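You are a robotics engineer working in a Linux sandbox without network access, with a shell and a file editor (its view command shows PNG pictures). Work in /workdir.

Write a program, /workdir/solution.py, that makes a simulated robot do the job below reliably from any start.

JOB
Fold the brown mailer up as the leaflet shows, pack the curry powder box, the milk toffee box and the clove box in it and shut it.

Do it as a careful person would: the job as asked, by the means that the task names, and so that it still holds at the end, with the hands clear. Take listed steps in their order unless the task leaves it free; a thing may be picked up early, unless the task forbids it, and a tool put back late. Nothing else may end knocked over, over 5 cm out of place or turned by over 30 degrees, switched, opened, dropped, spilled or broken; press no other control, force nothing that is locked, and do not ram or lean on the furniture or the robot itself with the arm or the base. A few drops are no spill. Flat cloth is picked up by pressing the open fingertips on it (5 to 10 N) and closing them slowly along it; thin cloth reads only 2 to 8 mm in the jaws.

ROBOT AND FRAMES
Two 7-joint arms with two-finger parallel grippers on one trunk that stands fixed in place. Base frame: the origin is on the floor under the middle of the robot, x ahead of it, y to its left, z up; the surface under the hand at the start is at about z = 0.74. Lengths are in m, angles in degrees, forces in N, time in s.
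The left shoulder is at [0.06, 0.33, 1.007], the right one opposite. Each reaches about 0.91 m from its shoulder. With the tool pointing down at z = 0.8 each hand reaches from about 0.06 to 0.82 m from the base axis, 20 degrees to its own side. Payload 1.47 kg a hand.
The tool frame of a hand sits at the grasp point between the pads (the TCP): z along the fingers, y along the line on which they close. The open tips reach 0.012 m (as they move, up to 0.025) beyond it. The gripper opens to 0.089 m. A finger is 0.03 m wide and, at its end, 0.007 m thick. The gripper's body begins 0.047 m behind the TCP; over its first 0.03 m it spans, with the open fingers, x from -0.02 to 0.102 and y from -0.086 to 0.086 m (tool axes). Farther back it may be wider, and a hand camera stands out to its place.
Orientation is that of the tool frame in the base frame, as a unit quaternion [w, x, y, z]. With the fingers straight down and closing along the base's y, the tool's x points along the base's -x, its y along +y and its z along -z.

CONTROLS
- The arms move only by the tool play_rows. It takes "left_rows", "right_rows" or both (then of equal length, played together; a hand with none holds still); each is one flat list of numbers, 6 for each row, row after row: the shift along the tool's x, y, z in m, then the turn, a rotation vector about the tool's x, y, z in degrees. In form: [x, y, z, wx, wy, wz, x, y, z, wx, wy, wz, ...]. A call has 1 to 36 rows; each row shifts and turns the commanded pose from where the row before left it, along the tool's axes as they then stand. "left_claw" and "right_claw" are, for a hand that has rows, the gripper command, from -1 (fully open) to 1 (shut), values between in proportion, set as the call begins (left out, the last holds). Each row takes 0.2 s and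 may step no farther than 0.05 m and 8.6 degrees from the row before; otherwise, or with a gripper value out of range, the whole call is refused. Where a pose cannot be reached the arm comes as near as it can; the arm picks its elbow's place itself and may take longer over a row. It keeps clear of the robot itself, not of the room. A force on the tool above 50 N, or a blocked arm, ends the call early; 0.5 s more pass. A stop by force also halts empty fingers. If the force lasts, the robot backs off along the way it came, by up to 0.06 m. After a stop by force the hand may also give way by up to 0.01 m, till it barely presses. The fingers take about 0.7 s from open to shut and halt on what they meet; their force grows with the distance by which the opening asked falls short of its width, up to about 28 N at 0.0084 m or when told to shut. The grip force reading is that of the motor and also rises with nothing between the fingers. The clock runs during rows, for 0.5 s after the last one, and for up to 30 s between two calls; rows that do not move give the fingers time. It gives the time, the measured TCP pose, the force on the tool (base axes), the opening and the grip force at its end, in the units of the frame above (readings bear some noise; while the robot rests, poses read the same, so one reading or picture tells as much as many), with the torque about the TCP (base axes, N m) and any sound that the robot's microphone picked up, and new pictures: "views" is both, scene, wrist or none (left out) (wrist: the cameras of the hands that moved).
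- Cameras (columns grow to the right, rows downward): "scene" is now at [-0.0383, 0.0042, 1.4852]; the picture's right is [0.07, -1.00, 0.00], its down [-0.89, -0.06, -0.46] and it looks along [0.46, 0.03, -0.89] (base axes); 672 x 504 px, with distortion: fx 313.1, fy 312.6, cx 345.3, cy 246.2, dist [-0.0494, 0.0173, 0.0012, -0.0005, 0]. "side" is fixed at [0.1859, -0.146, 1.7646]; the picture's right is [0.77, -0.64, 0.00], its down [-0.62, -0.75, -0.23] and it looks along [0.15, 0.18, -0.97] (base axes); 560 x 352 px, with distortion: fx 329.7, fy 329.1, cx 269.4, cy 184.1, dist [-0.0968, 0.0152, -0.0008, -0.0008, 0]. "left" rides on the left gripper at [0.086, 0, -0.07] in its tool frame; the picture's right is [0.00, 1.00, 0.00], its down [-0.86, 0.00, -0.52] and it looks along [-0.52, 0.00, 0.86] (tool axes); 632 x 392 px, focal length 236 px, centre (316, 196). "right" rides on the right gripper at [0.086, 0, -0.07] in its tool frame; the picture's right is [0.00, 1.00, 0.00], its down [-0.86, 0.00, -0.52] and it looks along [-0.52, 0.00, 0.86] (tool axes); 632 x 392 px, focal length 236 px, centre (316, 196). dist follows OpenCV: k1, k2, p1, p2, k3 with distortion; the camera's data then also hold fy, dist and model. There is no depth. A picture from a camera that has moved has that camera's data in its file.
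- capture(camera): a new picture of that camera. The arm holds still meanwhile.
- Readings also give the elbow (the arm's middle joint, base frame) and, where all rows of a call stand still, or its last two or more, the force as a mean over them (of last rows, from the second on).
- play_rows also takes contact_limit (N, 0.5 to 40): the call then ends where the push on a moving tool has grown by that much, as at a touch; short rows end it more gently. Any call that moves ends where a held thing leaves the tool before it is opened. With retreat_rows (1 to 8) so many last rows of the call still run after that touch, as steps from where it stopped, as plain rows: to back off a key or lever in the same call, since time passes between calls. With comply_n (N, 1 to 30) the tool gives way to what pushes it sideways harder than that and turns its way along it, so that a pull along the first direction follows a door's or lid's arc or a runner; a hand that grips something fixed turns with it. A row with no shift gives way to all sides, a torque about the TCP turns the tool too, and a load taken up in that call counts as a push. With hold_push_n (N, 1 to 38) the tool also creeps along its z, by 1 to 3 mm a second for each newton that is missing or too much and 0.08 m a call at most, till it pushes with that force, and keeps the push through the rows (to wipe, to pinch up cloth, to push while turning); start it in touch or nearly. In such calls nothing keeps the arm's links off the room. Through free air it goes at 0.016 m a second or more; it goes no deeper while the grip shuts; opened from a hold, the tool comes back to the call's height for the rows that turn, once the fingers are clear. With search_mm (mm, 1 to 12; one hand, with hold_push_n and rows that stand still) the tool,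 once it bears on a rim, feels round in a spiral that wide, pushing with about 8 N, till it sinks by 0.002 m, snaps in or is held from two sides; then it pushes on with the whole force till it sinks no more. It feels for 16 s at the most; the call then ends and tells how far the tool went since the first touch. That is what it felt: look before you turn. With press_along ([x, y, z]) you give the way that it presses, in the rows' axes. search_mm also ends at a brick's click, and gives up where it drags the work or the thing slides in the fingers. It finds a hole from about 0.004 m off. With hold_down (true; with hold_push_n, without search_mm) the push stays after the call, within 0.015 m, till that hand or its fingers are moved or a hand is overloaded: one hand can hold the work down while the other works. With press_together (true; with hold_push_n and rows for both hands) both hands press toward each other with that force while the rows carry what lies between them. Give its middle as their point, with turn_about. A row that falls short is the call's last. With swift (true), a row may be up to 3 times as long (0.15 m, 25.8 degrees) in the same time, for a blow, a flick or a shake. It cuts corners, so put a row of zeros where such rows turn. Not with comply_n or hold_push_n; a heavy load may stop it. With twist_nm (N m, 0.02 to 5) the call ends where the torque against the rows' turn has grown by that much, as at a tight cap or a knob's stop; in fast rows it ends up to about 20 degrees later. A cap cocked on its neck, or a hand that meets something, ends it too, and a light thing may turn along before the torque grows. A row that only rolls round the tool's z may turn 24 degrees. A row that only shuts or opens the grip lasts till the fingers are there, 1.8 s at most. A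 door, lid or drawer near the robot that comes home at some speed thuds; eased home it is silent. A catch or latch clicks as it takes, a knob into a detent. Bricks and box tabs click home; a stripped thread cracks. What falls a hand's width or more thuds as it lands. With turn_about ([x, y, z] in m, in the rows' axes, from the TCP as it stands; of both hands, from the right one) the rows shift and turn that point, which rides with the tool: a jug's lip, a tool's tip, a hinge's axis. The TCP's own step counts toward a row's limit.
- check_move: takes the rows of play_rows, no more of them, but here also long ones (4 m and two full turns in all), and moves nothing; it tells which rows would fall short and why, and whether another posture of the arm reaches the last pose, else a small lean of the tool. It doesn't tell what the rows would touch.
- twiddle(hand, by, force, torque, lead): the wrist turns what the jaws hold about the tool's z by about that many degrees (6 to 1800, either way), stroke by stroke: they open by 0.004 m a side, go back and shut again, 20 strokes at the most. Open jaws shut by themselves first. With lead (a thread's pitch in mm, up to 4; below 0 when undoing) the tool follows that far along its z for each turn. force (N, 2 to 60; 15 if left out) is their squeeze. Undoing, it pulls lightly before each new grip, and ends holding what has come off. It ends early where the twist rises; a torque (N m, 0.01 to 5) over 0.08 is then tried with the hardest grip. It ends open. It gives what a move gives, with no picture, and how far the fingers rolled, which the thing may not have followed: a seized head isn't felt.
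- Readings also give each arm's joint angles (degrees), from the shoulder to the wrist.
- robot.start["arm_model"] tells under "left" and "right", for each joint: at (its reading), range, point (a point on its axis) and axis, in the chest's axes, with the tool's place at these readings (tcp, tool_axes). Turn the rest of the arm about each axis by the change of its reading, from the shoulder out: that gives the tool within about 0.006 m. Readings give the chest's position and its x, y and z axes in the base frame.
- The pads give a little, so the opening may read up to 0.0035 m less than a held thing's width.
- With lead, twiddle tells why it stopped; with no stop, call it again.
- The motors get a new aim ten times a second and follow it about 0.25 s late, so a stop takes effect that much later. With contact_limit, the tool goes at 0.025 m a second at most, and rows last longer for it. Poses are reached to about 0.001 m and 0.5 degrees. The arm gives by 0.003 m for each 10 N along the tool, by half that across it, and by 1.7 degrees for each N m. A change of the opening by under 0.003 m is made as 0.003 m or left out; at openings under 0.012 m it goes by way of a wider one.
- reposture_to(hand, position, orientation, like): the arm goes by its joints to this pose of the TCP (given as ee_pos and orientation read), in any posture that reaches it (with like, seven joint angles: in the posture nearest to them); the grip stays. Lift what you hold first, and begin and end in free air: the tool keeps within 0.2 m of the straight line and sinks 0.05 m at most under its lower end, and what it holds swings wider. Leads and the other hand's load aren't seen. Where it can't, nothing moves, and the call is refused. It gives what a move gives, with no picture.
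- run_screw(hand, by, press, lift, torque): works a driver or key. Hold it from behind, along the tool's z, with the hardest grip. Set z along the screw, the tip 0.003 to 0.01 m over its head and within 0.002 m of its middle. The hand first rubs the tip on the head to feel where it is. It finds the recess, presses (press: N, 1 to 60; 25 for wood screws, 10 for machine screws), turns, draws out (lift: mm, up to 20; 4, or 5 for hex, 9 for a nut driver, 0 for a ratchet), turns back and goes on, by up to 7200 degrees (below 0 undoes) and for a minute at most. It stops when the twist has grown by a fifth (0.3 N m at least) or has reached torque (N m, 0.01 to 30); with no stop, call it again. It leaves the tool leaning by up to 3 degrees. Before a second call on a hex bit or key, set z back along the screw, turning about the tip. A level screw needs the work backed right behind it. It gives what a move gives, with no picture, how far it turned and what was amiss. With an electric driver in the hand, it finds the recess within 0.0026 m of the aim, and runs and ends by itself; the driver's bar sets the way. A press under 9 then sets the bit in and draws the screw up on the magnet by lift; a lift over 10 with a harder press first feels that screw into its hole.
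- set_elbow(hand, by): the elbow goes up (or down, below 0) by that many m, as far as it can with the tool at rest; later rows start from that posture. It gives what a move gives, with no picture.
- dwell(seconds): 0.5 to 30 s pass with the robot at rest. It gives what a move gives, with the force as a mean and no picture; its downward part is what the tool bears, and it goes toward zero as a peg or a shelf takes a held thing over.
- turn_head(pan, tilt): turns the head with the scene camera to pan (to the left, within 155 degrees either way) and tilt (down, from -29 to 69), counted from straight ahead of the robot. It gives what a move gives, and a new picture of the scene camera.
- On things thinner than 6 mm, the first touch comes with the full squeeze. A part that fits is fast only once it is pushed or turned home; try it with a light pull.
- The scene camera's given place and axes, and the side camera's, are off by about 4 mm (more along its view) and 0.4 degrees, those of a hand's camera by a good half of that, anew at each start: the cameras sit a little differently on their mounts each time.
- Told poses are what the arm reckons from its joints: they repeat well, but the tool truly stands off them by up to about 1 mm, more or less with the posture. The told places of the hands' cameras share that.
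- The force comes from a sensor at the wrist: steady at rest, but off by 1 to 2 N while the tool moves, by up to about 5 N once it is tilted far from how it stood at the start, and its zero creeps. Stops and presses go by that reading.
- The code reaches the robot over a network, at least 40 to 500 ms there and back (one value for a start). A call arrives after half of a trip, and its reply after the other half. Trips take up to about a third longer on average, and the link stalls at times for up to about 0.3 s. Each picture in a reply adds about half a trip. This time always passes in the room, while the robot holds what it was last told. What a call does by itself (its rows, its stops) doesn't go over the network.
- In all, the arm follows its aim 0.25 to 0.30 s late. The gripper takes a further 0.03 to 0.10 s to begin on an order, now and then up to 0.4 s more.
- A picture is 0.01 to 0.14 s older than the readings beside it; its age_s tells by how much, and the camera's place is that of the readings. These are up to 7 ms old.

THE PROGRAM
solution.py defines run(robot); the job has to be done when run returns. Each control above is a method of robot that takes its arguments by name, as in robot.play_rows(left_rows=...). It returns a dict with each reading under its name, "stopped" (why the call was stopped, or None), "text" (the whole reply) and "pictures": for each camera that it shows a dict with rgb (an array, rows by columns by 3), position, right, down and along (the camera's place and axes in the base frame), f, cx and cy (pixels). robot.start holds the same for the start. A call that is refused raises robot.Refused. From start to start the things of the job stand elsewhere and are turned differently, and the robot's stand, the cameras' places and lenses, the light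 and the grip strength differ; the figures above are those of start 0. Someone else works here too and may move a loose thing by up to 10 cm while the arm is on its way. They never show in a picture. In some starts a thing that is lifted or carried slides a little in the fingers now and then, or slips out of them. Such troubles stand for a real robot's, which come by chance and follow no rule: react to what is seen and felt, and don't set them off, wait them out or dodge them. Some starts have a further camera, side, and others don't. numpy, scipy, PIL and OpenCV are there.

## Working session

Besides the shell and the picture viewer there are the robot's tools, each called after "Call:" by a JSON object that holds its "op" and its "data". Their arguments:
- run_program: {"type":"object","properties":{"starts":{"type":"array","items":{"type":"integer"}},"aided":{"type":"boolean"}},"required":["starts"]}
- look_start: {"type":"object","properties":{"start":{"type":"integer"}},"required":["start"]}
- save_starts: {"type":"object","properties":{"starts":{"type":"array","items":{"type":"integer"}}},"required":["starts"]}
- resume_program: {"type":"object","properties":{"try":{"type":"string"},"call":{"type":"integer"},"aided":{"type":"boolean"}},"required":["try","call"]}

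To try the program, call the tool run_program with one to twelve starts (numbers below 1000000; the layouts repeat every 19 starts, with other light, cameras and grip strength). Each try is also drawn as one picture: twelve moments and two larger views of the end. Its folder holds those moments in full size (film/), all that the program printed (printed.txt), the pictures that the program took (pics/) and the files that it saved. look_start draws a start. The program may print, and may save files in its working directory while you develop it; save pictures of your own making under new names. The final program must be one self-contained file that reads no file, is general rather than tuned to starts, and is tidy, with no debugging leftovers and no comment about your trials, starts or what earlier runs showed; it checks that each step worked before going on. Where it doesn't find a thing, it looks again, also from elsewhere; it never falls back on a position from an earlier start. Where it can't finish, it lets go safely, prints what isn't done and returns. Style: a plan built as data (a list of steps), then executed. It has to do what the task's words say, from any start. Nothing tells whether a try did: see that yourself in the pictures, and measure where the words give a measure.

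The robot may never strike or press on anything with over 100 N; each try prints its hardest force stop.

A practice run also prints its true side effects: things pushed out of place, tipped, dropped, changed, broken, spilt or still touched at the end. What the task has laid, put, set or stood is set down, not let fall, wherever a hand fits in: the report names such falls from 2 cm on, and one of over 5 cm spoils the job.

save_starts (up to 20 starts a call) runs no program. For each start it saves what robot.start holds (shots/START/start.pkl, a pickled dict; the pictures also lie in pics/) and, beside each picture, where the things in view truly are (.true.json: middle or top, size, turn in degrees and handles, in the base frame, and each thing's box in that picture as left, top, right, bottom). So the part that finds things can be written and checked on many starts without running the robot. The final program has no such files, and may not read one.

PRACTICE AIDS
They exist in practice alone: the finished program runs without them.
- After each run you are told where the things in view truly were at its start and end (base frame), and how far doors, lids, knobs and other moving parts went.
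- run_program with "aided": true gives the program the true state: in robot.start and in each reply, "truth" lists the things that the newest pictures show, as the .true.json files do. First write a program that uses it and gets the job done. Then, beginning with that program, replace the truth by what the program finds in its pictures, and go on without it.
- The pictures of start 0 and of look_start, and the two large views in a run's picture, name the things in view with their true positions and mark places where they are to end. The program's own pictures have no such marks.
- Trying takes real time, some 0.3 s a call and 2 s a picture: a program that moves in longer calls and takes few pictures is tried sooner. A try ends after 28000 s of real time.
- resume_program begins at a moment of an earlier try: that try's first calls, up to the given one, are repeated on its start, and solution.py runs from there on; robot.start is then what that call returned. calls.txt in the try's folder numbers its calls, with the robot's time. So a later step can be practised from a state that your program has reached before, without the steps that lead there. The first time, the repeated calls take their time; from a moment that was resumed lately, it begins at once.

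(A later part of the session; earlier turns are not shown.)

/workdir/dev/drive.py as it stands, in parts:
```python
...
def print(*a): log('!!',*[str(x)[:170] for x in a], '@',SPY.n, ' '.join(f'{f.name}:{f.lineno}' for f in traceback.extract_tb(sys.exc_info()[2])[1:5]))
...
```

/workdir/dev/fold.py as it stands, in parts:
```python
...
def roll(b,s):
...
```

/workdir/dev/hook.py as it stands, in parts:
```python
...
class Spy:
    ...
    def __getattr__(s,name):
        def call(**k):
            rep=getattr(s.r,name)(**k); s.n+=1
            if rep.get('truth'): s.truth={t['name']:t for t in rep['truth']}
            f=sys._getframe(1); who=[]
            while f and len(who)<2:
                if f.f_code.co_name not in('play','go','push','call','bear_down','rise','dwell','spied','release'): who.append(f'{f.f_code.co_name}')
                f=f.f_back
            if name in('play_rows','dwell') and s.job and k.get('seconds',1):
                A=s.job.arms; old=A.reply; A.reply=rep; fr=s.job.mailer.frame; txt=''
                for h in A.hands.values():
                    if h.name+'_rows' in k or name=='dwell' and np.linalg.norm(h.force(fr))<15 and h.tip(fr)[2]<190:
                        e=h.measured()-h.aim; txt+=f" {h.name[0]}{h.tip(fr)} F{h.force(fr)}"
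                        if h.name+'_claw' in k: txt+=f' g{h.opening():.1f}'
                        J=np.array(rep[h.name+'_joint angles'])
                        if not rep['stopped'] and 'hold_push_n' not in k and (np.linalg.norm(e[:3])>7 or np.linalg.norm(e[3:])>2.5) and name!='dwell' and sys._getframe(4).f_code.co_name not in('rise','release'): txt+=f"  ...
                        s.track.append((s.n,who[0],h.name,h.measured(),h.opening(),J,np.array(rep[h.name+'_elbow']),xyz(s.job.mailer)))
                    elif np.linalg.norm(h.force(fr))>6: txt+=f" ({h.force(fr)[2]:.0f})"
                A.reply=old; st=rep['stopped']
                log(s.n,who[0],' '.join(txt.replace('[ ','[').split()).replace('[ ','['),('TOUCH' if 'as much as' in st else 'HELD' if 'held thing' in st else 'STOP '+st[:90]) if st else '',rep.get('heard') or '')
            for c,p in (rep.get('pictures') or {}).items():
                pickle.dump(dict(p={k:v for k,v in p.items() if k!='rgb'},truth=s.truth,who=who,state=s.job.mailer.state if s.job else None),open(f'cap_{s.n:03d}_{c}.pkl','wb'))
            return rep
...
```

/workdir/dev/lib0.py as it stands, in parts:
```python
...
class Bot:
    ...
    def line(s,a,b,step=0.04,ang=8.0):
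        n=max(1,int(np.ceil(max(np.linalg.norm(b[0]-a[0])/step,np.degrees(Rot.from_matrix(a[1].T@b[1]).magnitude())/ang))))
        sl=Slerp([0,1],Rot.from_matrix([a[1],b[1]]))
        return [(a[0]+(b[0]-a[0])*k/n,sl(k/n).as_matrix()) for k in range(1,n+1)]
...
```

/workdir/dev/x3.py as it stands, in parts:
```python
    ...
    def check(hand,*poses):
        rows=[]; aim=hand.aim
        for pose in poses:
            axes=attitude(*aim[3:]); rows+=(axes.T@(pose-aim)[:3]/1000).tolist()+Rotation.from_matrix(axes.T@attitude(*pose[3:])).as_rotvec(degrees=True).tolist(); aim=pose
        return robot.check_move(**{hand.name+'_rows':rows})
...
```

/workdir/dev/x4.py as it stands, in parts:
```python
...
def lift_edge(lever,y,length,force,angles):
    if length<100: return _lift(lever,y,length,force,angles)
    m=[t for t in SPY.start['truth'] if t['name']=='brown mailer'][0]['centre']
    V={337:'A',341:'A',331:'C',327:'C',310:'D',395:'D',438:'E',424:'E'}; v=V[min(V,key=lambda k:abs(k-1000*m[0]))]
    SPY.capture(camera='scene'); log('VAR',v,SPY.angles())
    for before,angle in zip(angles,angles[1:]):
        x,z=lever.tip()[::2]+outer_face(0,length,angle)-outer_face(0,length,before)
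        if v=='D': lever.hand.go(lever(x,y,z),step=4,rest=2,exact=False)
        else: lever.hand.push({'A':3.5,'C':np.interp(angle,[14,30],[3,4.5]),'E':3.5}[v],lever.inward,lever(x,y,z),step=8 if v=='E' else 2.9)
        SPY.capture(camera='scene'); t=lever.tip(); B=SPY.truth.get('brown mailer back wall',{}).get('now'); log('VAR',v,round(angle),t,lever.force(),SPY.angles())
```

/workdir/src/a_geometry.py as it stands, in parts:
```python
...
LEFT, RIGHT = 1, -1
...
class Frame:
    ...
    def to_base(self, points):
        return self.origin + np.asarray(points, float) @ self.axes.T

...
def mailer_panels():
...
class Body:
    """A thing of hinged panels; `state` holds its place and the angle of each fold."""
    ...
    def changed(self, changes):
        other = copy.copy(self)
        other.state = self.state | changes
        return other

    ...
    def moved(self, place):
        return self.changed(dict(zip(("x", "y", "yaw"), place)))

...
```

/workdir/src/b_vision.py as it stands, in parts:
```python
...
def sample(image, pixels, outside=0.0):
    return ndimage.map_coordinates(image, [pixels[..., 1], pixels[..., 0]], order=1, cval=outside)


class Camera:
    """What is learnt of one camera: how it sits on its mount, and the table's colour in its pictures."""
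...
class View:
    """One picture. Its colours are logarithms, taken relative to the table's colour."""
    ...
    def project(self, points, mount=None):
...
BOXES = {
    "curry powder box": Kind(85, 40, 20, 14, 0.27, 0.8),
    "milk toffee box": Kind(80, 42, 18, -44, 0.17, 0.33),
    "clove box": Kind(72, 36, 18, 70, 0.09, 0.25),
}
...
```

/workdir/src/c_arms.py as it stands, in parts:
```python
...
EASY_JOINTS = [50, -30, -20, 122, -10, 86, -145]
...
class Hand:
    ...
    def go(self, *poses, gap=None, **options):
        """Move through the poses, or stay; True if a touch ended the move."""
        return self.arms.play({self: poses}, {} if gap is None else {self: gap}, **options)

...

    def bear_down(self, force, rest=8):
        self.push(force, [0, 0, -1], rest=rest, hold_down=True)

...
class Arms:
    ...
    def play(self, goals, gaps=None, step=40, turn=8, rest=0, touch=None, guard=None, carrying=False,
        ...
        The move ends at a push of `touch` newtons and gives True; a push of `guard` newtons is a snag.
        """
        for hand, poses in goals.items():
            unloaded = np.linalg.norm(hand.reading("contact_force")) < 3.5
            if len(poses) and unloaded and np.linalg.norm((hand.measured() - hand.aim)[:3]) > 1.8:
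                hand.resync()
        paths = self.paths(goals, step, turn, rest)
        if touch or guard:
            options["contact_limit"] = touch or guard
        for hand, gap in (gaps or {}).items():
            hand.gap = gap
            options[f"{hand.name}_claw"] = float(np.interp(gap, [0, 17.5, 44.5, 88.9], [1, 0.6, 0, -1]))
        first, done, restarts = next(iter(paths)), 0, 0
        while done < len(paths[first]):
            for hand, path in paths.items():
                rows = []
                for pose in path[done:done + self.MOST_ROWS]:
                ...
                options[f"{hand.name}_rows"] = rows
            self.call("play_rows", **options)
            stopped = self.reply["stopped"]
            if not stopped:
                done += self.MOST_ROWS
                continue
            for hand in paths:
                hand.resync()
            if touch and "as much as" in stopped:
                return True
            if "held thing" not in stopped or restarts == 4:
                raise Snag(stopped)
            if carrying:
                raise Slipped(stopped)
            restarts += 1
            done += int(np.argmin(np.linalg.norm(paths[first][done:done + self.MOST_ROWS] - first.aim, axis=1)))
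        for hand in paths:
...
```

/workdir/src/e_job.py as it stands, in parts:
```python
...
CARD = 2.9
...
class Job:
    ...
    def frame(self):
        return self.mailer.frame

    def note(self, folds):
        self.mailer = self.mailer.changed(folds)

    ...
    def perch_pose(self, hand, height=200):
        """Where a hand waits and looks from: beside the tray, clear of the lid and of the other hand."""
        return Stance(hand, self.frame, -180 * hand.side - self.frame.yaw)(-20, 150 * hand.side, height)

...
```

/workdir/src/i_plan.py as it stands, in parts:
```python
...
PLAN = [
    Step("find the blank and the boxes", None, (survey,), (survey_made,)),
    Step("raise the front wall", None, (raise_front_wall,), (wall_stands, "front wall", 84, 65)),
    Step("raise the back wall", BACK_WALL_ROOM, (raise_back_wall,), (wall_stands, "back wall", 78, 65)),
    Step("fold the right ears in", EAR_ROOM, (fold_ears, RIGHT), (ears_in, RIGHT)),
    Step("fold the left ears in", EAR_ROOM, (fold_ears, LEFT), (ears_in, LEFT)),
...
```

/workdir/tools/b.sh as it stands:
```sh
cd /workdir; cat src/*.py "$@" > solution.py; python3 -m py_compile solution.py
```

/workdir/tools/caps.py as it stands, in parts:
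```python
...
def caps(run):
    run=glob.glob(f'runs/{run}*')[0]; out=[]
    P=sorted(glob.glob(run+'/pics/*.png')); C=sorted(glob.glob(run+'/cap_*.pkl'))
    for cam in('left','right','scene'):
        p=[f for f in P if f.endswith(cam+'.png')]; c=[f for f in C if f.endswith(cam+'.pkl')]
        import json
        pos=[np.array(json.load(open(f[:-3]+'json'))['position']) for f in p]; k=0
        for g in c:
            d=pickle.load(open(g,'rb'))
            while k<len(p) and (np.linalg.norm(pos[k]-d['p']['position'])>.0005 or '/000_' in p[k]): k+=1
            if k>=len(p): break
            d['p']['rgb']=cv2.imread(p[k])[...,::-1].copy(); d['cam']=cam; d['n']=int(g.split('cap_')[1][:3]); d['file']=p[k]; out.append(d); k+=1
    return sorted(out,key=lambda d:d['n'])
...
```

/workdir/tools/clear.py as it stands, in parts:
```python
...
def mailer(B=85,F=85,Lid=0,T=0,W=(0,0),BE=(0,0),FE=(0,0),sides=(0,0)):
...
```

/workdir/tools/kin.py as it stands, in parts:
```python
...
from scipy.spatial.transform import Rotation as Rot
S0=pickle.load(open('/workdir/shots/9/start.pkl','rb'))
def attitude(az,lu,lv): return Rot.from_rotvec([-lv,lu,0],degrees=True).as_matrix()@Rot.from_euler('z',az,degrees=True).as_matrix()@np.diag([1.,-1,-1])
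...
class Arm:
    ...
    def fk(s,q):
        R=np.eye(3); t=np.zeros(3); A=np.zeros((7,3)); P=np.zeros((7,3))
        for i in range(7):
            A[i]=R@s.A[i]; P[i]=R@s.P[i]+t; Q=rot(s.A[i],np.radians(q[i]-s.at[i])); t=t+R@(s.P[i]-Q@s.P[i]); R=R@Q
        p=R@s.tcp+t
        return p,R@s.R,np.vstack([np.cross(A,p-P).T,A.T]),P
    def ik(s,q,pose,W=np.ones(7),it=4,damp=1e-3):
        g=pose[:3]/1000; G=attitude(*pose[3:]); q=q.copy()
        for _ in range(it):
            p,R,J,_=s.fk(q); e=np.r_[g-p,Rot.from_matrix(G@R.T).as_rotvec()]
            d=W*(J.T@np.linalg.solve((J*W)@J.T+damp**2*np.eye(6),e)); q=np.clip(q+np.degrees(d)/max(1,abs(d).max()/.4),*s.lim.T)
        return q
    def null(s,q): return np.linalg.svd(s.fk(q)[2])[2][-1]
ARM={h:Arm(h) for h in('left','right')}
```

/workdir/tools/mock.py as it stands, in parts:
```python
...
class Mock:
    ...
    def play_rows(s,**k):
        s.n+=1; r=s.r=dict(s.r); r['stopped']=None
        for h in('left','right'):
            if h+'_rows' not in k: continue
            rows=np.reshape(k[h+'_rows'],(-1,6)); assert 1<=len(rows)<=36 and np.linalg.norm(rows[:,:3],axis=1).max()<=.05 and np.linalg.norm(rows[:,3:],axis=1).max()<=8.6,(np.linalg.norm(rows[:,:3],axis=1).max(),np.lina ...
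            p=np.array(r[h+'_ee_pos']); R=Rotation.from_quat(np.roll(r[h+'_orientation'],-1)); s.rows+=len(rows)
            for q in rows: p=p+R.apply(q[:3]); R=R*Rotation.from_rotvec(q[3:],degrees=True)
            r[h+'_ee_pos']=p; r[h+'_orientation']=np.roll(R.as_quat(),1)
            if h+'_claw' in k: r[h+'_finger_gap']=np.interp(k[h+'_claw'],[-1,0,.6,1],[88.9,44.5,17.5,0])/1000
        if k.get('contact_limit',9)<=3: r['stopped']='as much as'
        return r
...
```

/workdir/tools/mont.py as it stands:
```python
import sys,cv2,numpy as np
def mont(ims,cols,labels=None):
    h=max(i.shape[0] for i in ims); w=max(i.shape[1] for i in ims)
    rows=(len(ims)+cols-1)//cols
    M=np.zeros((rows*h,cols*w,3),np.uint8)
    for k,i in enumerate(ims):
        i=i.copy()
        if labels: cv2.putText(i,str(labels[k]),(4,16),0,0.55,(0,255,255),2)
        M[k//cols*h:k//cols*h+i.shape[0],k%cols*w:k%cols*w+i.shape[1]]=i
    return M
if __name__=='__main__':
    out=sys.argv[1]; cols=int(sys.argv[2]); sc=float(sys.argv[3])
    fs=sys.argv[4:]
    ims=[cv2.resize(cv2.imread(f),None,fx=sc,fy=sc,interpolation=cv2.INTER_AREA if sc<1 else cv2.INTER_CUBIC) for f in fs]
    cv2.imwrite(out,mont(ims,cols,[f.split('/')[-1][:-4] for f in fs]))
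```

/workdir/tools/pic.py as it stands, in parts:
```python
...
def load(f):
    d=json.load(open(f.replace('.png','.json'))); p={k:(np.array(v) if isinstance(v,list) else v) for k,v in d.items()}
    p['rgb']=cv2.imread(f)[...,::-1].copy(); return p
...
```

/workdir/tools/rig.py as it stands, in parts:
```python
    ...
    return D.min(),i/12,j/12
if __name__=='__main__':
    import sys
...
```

View /workdir/pics/a.png

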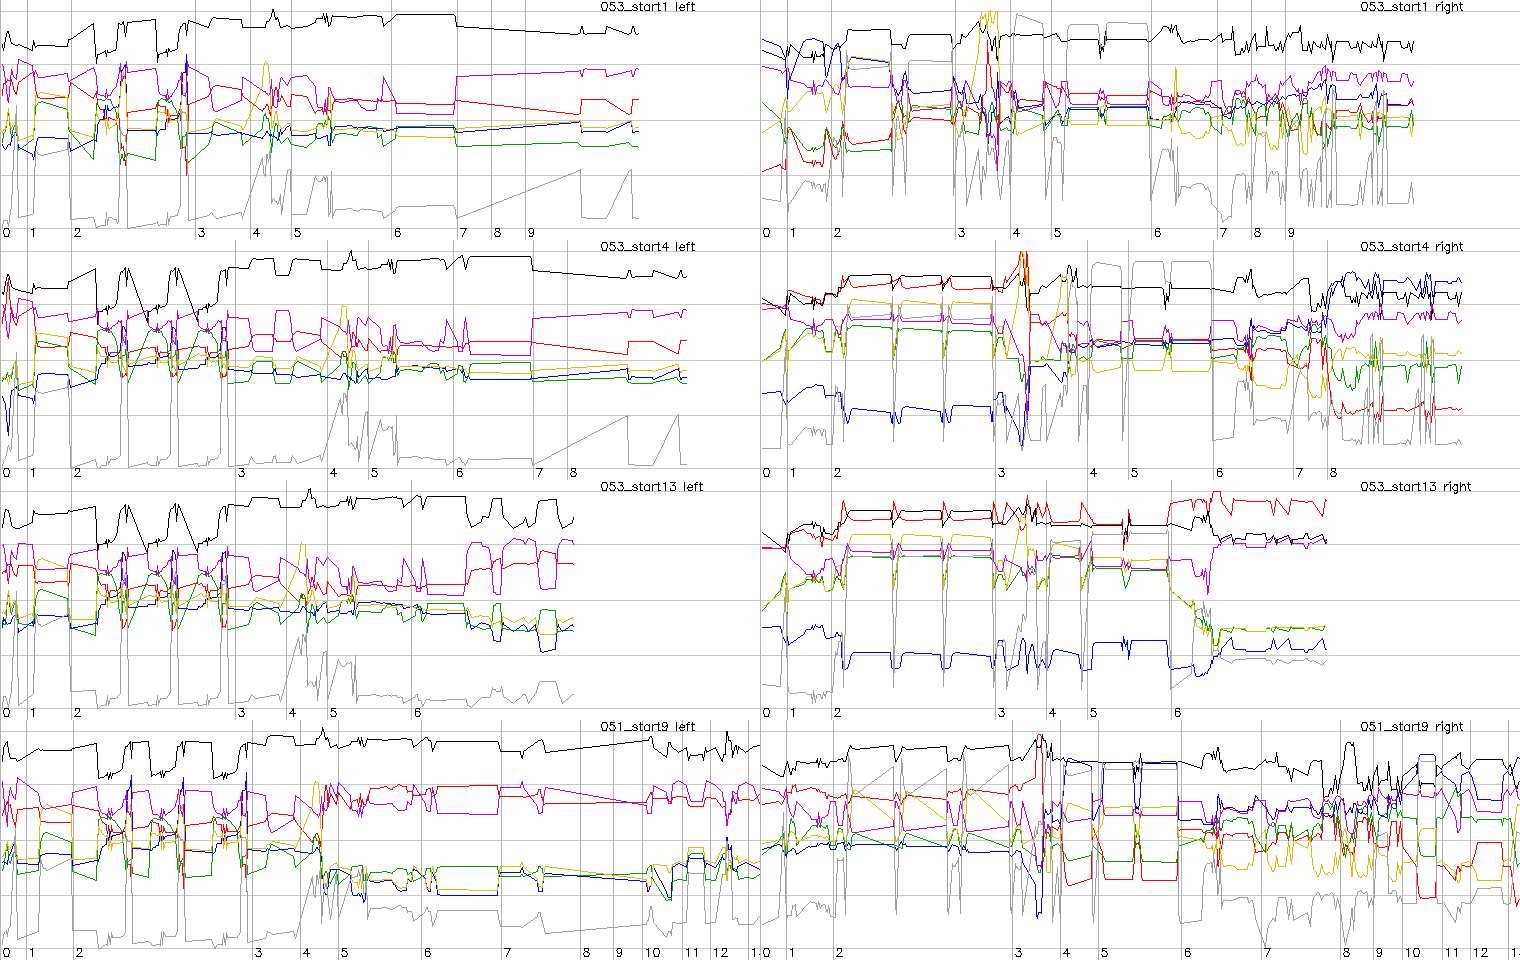

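```bash
cd /workdir && sed -i "s|run=glob.glob(f'runs/{run}\*')\[0\]|run=sorted(glob.glob(f'runs/{run}*'))[0]|" tools/caps.py && cat >/tmp/k.py <<'E'
exec(open('tools/caps.py').read())
ims=[]
for run in('053_start1','053_start4','051_start9'):
    C=[c for c in caps(run) if 'box_inside' in c['who']]
    print(run,[c['n'] for c in C])
    for c in C[:3]: ims.append(cv2.resize(c['p']['rgb'][40:280,160:480,::-1],None,fx=1.3,fy=1.3))
while len(ims)%3: ims.append(ims[0]*0)
cv2.imwrite('pics/a.png',np.vstack([np.hstack(ims[i:i+3]) for i in range(0,len(ims),3)]))
E
python3 /tmp/k.py
```

```text
053_start1 [392, 419, 442, 481, 522]
053_start4 [453, 480, 519, 560]
051_start9 [426, 463, 490, 513]
```

View /workdir/pics/a.png

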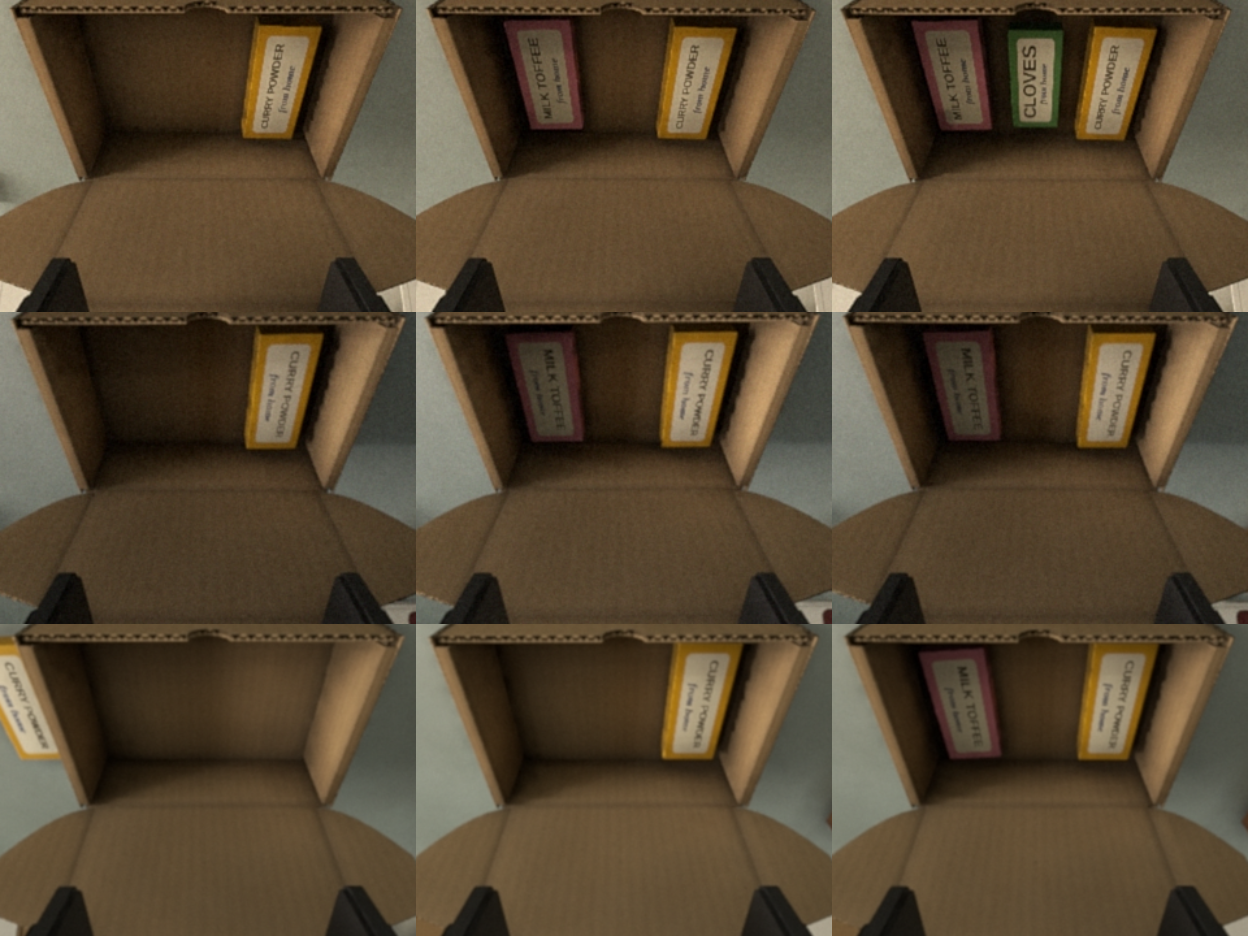

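```bash
cd /workdir && cat >tools/tray.py <<'E'
exec(open('tools/caps.py').read())
import zlib
def tray_views(runs):
    for run in runs:
        full=sorted(glob.glob(f'runs/{run}*'))[0]; d=pickle.loads(zlib.decompress(open(full+'/state_02.z','rb').read()))
        for c in caps(run):
            if 'box_inside' in c['who']:
                cam=Camera(); cam.__dict__=dict(d['hands'][RIGHT][0]); m=Body(mailer_panels(),CARD,740); m.state=c['state']
                yield run,c,View(c['p'],cam,m.frame.origin),m
E
cat >/tmp/k.py <<'E'
exec(open('tools/tray.py').read())
ims=[]
for run,c,v,m in tray_views(['053_start1','053_start4','051_start9']):
    if c['n'] not in(442,480,513): continue
    U,V=np.meshgrid(np.arange(-56,57,1.),np.arange(-88,89,1.),indexing='ij'); q=v.project(m.frame.to_base(np.stack([U,V,U*0+21],-1)))
    w,g,l=(sample(p,q).ravel() for p in(v.warmth,v.green,v.light)); rgb=np.stack([sample(c['p']['rgb'][...,k].astype(float),q).ravel() for k in(2,1,0)],-1)
    im=np.full((400,500,3),255,np.uint8)
    for a in np.arange(-.5,2.1,.5): cv2.line(im,(int(100+a*180),0),(int(100+a*180),400),(200,200,200)); cv2.putText(im,f'{a}',(int(100+a*180),395),0,.4,(0,0,0))
    for a in np.arange(-.4,.61,.2): cv2.line(im,(0,int(230-a*400)),(500,int(230-a*400)),(200,200,200)); cv2.putText(im,f'{a:.1f}',(0,int(230-a*400)),0,.4,(0,0,0))
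    im[np.clip(230-g*400,0,399).astype(int),np.clip(100+w*180,0,499).astype(int)]=np.clip(rgb*1.8,0,255)
    ims.append(im); print(run,np.percentile(l,[1,10,50,90]),v.camera.table)
cv2.imwrite('pics/a.png',np.hstack(ims))
E
python3 /tmp/k.py
```

```text
053_start1 [-2.6 -2.1 -0.8 -0. ] [0.2 0.1 4.8]
053_start4 [-2.9 -2.1 -1.1 -0.1] [0.1 0.1 4.8]
051_start9 [-2.9 -2.1 -0.9 -0.1] [0.1 0.1 4.9]
```

View /workdir/pics/a.png

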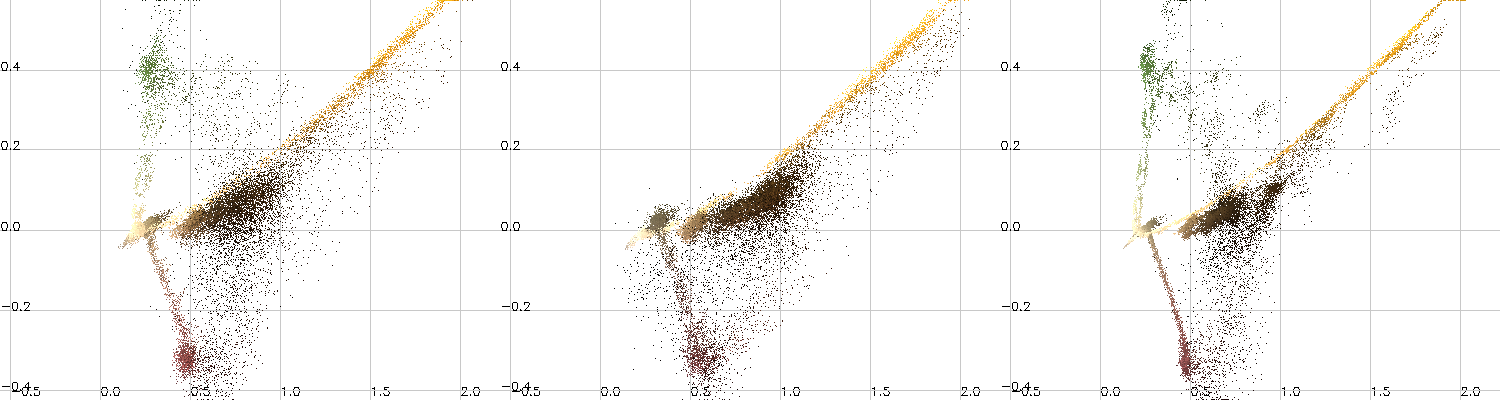

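```bash
cd /workdir && cat >tools/simarm.py <<'E'
"""Runs the steps' moves through a model of the arms (least joint motion), for many places of the mailer."""
import sys,os,pickle,zlib; os.chdir('/workdir'); sys.path.insert(0,'tools')
import kin
exec(open('tools/caps.py').read())
S=pickle.load(open('shots/9/start.pkl','rb'))
def nearest(A,pose,like,q0=None):
    best=None
    for seed in (np.array(like,float),)+(() if q0 is None else (q0,)):
        q=A.ik(seed,pose,it=25)
        for _ in range(25): nv=A.null(q); q=A.ik(q+nv*np.clip(nv@(like-q),-10,10)*.7,pose,it=2)
        if np.linalg.norm(A.fk(q)[0]*1000-pose[:3])<3 and (best is None or np.linalg.norm(q-like)<np.linalg.norm(best-like)): best=q
    return best
def topose(p,R):
    up=-R[:,2]; lean=up[:2]/max(np.hypot(*up[:2]),1e-9)*np.degrees(np.arccos(np.clip(up[2],-1,1))); L=attitude(0,*lean).T@R
    return np.array([*p*1000,np.degrees(np.arctan2(-L[1,0],L[0,0])),*lean])
class Mock:
    class Refused(Exception): pass
    def __init__(s): s.start=dict(S); s.r=dict(S); s.rec=[]; s.q={h:np.array(S[h+'_joint angles'],float) for h in('left','right')}; s.rep=0
    def set(s,h,q,pose):
        s.q[h]=q; s.r=dict(s.r); s.r[h+'_joint angles']=q; s.r[h+'_ee_pos']=pose[:3]/1000; s.r[h+'_orientation']=np.roll(Rotation.from_matrix(attitude(*pose[3:])).as_quat(),1); s.r[h+'_elbow']=kin.ARM[h].fk(q)[3][3]
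    def play_rows(s,**k):
        r=s.r=dict(s.r); r['stopped']=None; f=sys._getframe(1)
        while f.f_code.co_name in('call','play','go','push','bear_down','rise','release'): f=f.f_back
        for h in('left','right'):
            if h+'_rows' not in k: continue
            A=kin.ARM[h]; q=s.q[h]; p=np.array(r[h+'_ee_pos']); R=Rotation.from_quat(np.roll(r[h+'_orientation'],-1))
            for row in np.reshape(k[h+'_rows'],(-1,6)):
                if not row.any(): continue
                p=p+R.apply(row[:3]); R=R*Rotation.from_rotvec(row[3:],degrees=True); pose=topose(p,R.as_matrix()); q0=q
                q=A.ik(q,pose,it=2,damp=.01); P,Q,_,pts=A.fk(q); err=np.linalg.norm(P-p)*1000
                if err>.5: q=A.ik(q,pose,it=6,damp=.01); P,Q,_,pts=A.fk(q); err=np.linalg.norm(P-p)*1000
                s.rec.append((f.f_code.co_name,f.f_lineno,h,q,err,abs(q-q0).max(),pts[3],pts[5]))
            s.q[h]=r[h+'_joint angles']=q; r[h+'_ee_pos']=p; r[h+'_orientation']=np.roll(R.as_quat(),1); r[h+'_elbow']=A.fk(q)[3][3]
            if h+'_claw' in k: r[h+'_finger_gap']=np.interp(k[h+'_claw'],[-1,0,.6,1],[88.9,44.5,17.5,0])/1000
        if k.get('contact_limit',9)<=3: r['stopped']='as much as'
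        return r
    def dwell(s,**k): return s.r
    def pose(s,h): return topose(np.array(s.r[h+'_ee_pos']),Rotation.from_quat(np.roll(s.r[h+'_orientation'],-1)).as_matrix())
    def set_elbow(s,hand,by):
        A=kin.ARM[hand]; q=s.q[hand]; pose=s.pose(hand); z=A.fk(q)[3][3][2]; goal=z+by
        for _ in range(60):
            nv=A.null(q); c=[A.ik(q+k*3*nv,pose,it=1) for k in(-1,1)]; e=[abs(A.fk(x)[3][3][2]-goal) for x in c]
            if min(e)>=abs(A.fk(q)[3][3][2]-goal)-2e-4: break
            q=c[int(np.argmin(e))]
        s.set(hand,q,pose); return s.r
    def reposture_to(s,hand,position,orientation,like):
        pose=topose(np.array(position),Rotation.from_quat(np.roll(orientation,-1)).as_matrix()); s.set(hand,nearest(kin.ARM[hand],pose,np.array(like,float),s.q[hand]),pose); s.rep+=1; return s.r
def grasp(hand,least,most,*poses):
    hand.go(*poses,gap=0,rest=5); hand.arms.reply[hand.name+'_finger_gap']=(least+most)/2000
Job.locate=lambda s,h,d=():(None,0); Job.view=lambda s,h:None; Job.gauge=lambda s,v,c:s.note(c[0]); Job.update_boxes=lambda s,v:list(BOXES)
FOLDS={1:{},2:{'front wall':84},3:{'front wall':84,'back wall':84}}
def sim(place,steps,likes=None):
    robot=Mock(); job=Job(robot); job.mailer=job.mailer.moved(place).changed(FOLDS.get(steps[0],FOLDS[3])); out={}
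    if steps[0]>6: job.note({f'{s} {p}':90 for s in('left','right') for p in('wall','ridge','lining')})
    if steps[0]>12: job.note({'flap':64})
    for hand in job.hands.values():
        pose=job.perch_pose(hand); like=np.array((likes or {}).get(hand.name,EASY_JOINTS),float); robot.set(hand.name,nearest(kin.ARM[hand.name],pose,like),pose); job.arms.reply=robot.r; hand.aim=pose; hand.gap=0
    for i in steps:
        robot.rec=[]; PLAN[i].act[0](job,*PLAN[i].act[1:])
        if i<7 or i>9: PLAN[i].check[0](job,*PLAN[i].check[1:])
        out[i]=robot.rec
    return out
def verdict(rec,h):
    R=[r for r in rec if r[2]==h]
    if not R: return '.'
    Q=np.array([r[3] for r in R]); err=np.array([r[4] for r in R]); lim=kin.ARM[h].lim; m=np.minimum(Q-lim[:,0],lim[:,1]-Q); m[:,3]=np.minimum(Q[:,3]-5,165-Q[:,3])+8
    t=''
    if err.max()>3: r=R[err.argmax()]; t+=f'E{err.max():.0f}@{r[1]} '
    for j in np.flatnonzero(m.min(0)<8): k=m[:,j].argmin(); t+=f'J{j+1}={Q[k,j]:.0f}@{R[k][1]} '
    if Q[:,5].min()<10: t+=f'w{Q[:,5].min():.0f}@{R[Q[:,5].argmin()][1]}'
    return t.strip() or '.'
if __name__=='__main__':
    for i in map(int,sys.argv[1].split(',')):
        print('==',i,PLAN[i].name)
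        for y in(110,170,230,280):
            print(y,' | '.join((lambda r:verdict(r,'left')+' / '+verdict(r,'right'))(sim((x,y,0),[i])[i]) for x in(310,350,390,430)))
E
sh tools/b.sh; time python3 tools/simarm.py 1,2,3,4 & python3 tools/simarm.py 5,6,10,11,12,13 >/tmp/o2; wait; cat /tmp/o2
```

```text
== 1 raise the front wall
110 . / . | . / . | . / . | . / .
170 . / . | . / . | . / . | . / .
230 . / . | . / . | . / . | . / .
280 . / . | . / . | . / . | J7=-168@737 / .
== 2 raise the back wall
110 J7=-175@932 / . | J7=-175@926 / . | J7=-175@921 / . | E354@932 J2=118@1053 J4=-3@926 J6=178@732 J7=-173@1043 / .
170 J7=-175@921 / . | J7=-175@1043 / . | J7=-175@1043 / . | E344@932 J2=118@932 J4=-3@921 J6=178@1052 J7=-175@1043 / .
230 J7=-175@1043 / . | J7=-175@1043 / . | J7=-175@1043 / . | E339@932 J2=118@932 J4=-3@921 J6=176@1052 J7=-175@1043 / .
280 J7=-175@1043 / . | J7=-175@1043 / . | J7=-175@1043 / . | J7=-175@1043 / .
== 3 fold the right ears in
110 J4=170@906 / E55@1090 J1=175@1088 J4=174@1093 J6=-95@732 w-95@732 | . / E43@1090 J1=175@1088 J4=166@1093 J6=-95@732 w-95@732 | . / E37@1090 J1=175@1088 J6=-95@732 w-95@732 | J7=-168@906 / w6@1089
170 J4=175@906 / E135@1090 J1=175@1090 J4=167@1093 J6=-95@734 w-95@734 | J4=169@906 / E126@1090 J1=175@1087 J6=-95@734 w-95@734 | . / w1@1087 | J7=-175@906 / w8@1087
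230 J4=178@906 / E216@1090 J1=175@1088 J6=-95@734 w-95@734 | J4=171@906 / w-3@1087 | J7=-169@906 / w1@1087 | J7=-175@905 / w4@1087
280 J4=178@906 J7=-169@732 / J6=-90@734 w-90@734 | J4=171@906 J7=-169@732 / J6=-95@734 w-95@734 | J7=-171@732 / E934@734 J1=175@1088 J2=118@1087 J4=-3@1087 J6=-95@1087 J7=-175@1087 w-95@1087 | J7=-175@905 / w-0@1090
== 4 fold the left ears in
110 E92@1089 J4=181@1093 / J7=172@906 | E8@1089 J4=181@1088 / . | J4=174@1089 / . | J4=167@1089 / .
170 E91@1089 J4=181@1088 / . | E14@1089 J4=181@1089 / . | J4=175@1089 / . | J4=168@1089 / .
230 E53@1089 J4=181@1088 / . | J4=180@1089 / . | J4=173@1089 / . | J4=166@1089 / .
280 J4=181@1089 J7=-168@737 / . | J4=175@1089 J7=-169@737 / . | J4=169@1089 J7=-171@737 / . | J7=-175@1090 / .
== 5 fold and lock the left wall
110 J4=180@932 w10@932 / J7=170@49 | J4=173@932 w9@932 / . | J4=165@932 w9@932 / . | . / .
170 J4=178@932 / . | J4=171@932 w9@932 / . | w10@932 / . | J7=-169@732 / .
230 J4=179@1191 J7=-169@1161 / . | J4=172@1191 J7=-171@732 / . | J7=-173@732 / . | J7=-175@1165 / .
280 J4=178@1187 J7=-175@1165 / . | J4=171@1187 J7=-175@1165 / . | J7=-175@1165 / . | J7=-175@1165 / E1361@1219 J1=-175@1219 J2=118@1216 J4=-3@1216 J5=175@1219 J6=177@1219 J7=175@1216
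== 6 fold and lock the right wall
110 J4=174@1131 / . | J4=168@1131 / . | . / . | . / .
170 J4=179@1131 / . | J4=171@1131 / . | . / . | . / .
230 J4=180@1131 / . | J4=172@1131 / . | J4=166@1131 / . | J7=-175@1131 / .
280 J4=177@1131 J7=-169@732 / w7@1161 | J4=171@1131 J7=-169@732 / . | J7=-170@732 / . | J7=-175@1131 / .
== 10 fold the left wing in
110 J4=168@1376 J7=-175@1374 / . | J7=-175@1374 / . | J7=-175@1374 / . | J7=-175@1374 / .
170 J7=-175@1374 / . | J7=-175@1374 / . | J7=-175@1374 / . | J7=-175@1374 / .
230 J7=-175@1374 / . | J7=-175@1374 / . | J7=-175@1374 / . | J7=-175@1374 / E8@1381
280 J7=-175@1374 / . | J7=-175@1374 / E222@737 J4=-3@732 J7=169@732 | J7=-175@1374 / E33@1359 | J7=-175@1374 / E227@737 J4=-3@732
== 11 fold the right wing in
110 . / J4=167@732 J7=-175@1374 w-9@1378 | . / J7=-175@1374 w-4@1376 | . / J7=-175@1374 w1@1376 | . / J7=-175@1374 w7@1376
170 . / J7=-175@1374 w-15@1378 | . / J7=-175@1374 w-9@1376 | . / E14@732 J2=118@732 J7=-175@1374 | . / J7=-175@1374 w2@1376
230 . / J7=-175@1374 w-19@1378 | . / J2=118@732 J7=-175@1374 | . / J2=118@732 J7=-175@1374 | J7=-168@732 / J7=-175@1374 w-1@1376
280 J7=-170@732 / J7=-175@1374 | J7=-171@732 / J2=110@732 J7=-175@1374 | J7=-172@732 / J7=-175@1374 w-7@1376 | J7=-174@732 / J7=-175@1374 w-1@1376
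== 12 fold the flap
110 J4=180@1414 / . | J4=175@1414 w9@1414 / . | J4=167@1414 w2@1414 / . | w9@1414 / .
170 E96@1414 J4=181@1414 / . | E29@1414 J4=181@1414 w8@1414 / . | J4=176@1414 w-5@1414 / . | J4=165@1414 w-15@1414 / .
230 E137@1414 J2=-116@1414 J4=181@1414 / . | E106@1414 J4=181@1414 / . | J4=181@1414 w-9@1414 / . | J4=172@1414 w-18@1414 / .
280 E128@1416 J2=-116@1414 J4=181@1414 / . | E142@1414 J4=181@1414 / . | E17@1414 J4=181@1414 J7=-168@732 w-10@1414 / . | J4=174@1414 J7=-167@1411 w-19@1414 / .
== 13 shut the lid
110 E31@1456 J4=181@1454 / . | J4=178@732 / . | J4=172@732 / . | J4=166@732 / .
170 E108@1456 J4=181@1454 / . | E31@1456 J4=181@1456 / . | J4=177@1456 / . | J4=170@732 / .
230 E109@1456 J2=-115@732 J4=181@1454 / . | E52@1456 J4=181@1454 / . | J4=179@1456 J7=-167@732 / . | J4=172@1456 J7=-171@732 / .
280 E73@1456 J2=-114@732 J4=181@1454 J7=-170@1450 / . | E35@1456 J4=181@1454 J7=-171@732 / . | J4=178@1456 J7=-174@732 / . | J4=171@1456 J7=-175@732 / E30@1447
real	0m21.144s
user	0m20.970s
sys	0m0.052s
```

```bash
cd /workdir && cat >/tmp/k.py <<'E'
import sys; sys.path.insert(0,'/workdir/tools')
from kin import *
A=ARM['left']
print([(j,round(1000*np.linalg.norm(A.fk([50,-30,-20,j,-10,86,-145])[3][5]-A.P[0]))) for j in(-3,10,20,30,40,60,120,150,160,165,170,175,181)])
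E
python3 /tmp/k.py; for n in 732 734 737 906 921 1043 1087 1088 1089 1090 1093 1131 1165 1374 1376 1414 1454 1456; do echo "$n $(sed -n ${n}p solution.py | cut -c1-130)"; done
```

```text
[(-3, 632), (10, 645), (20, 649), (30, 648), (40, 642), (60, 615), (120, 431), (150, 293), (160, 242), (165, 217), (170, 191), (175, 165), (181, 134)]
732         hand.go(*by_way_of, np.array([*goal[:2], max(goal[2], last[2]), last[3], 0, 0]), gap=0, exact=False)
734             hand.go(np.array([*self.aside_pose(hand)[:3], *hand.aim[3:]]), exact=False)
737             hand.go(goal, exact=False)
906     if not hand.go(stance(u, v, -4), step=3, touch=3):
921     hand.go(on(1, edge + 8, 32, 0, 4), gap=lever.gap, rest=1, step=25)
1043     hand.go(lever(-20, 165, above), lever(hinge + length * cos(angle) + 20, y, above), gap=lever.gap)
1087     hand.go(np.array([*job.perch_pose(hand)[:3], ready[3], 0, 0]), outside[0], gap=0)
1088     hand.go(outside[1], step=25)
1089     hand.go(ready, step=8)
1090     hand.go(*map(against, (0, 15, 30, 45, 60, 75, 90, 105, 120, 130, 138)), step=6, rest=2)
1093     hand.go(hand.shifted(job.frame, -25 * (end > 0), 60 * side, 80), step=20)
1131     hand.go(grip(job.frame), step=10, guard=8)
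1165     hand.go(*(Stance(hand, job.frame, -side * (90 + spin), (-8 * spin / 90, 0))(
1374     hand.go(stance(0, 200 * side, 190, lean=(0, 30 * side)), stance(85, 180 * side, 160))
1376     hand.go(*map(against, (0, 15, 30, 45, 60, 75, 90, 105, 120, 135, 146)), step=6, rest=2)
1414     hand.go(*(clamp(angle, 22.5) for angle in (10, 20, 30, 40, 50)), turn=5, rest=3)
1454         job.arms.play({left: [flap(angle, np.interp(angle, [25, 54, 62, 68], [95, 112, 112, 108])) for angle in angles],
1456     left.go(flap(68, 100), flap(68, 100, 14), step=5, rest=2)
```

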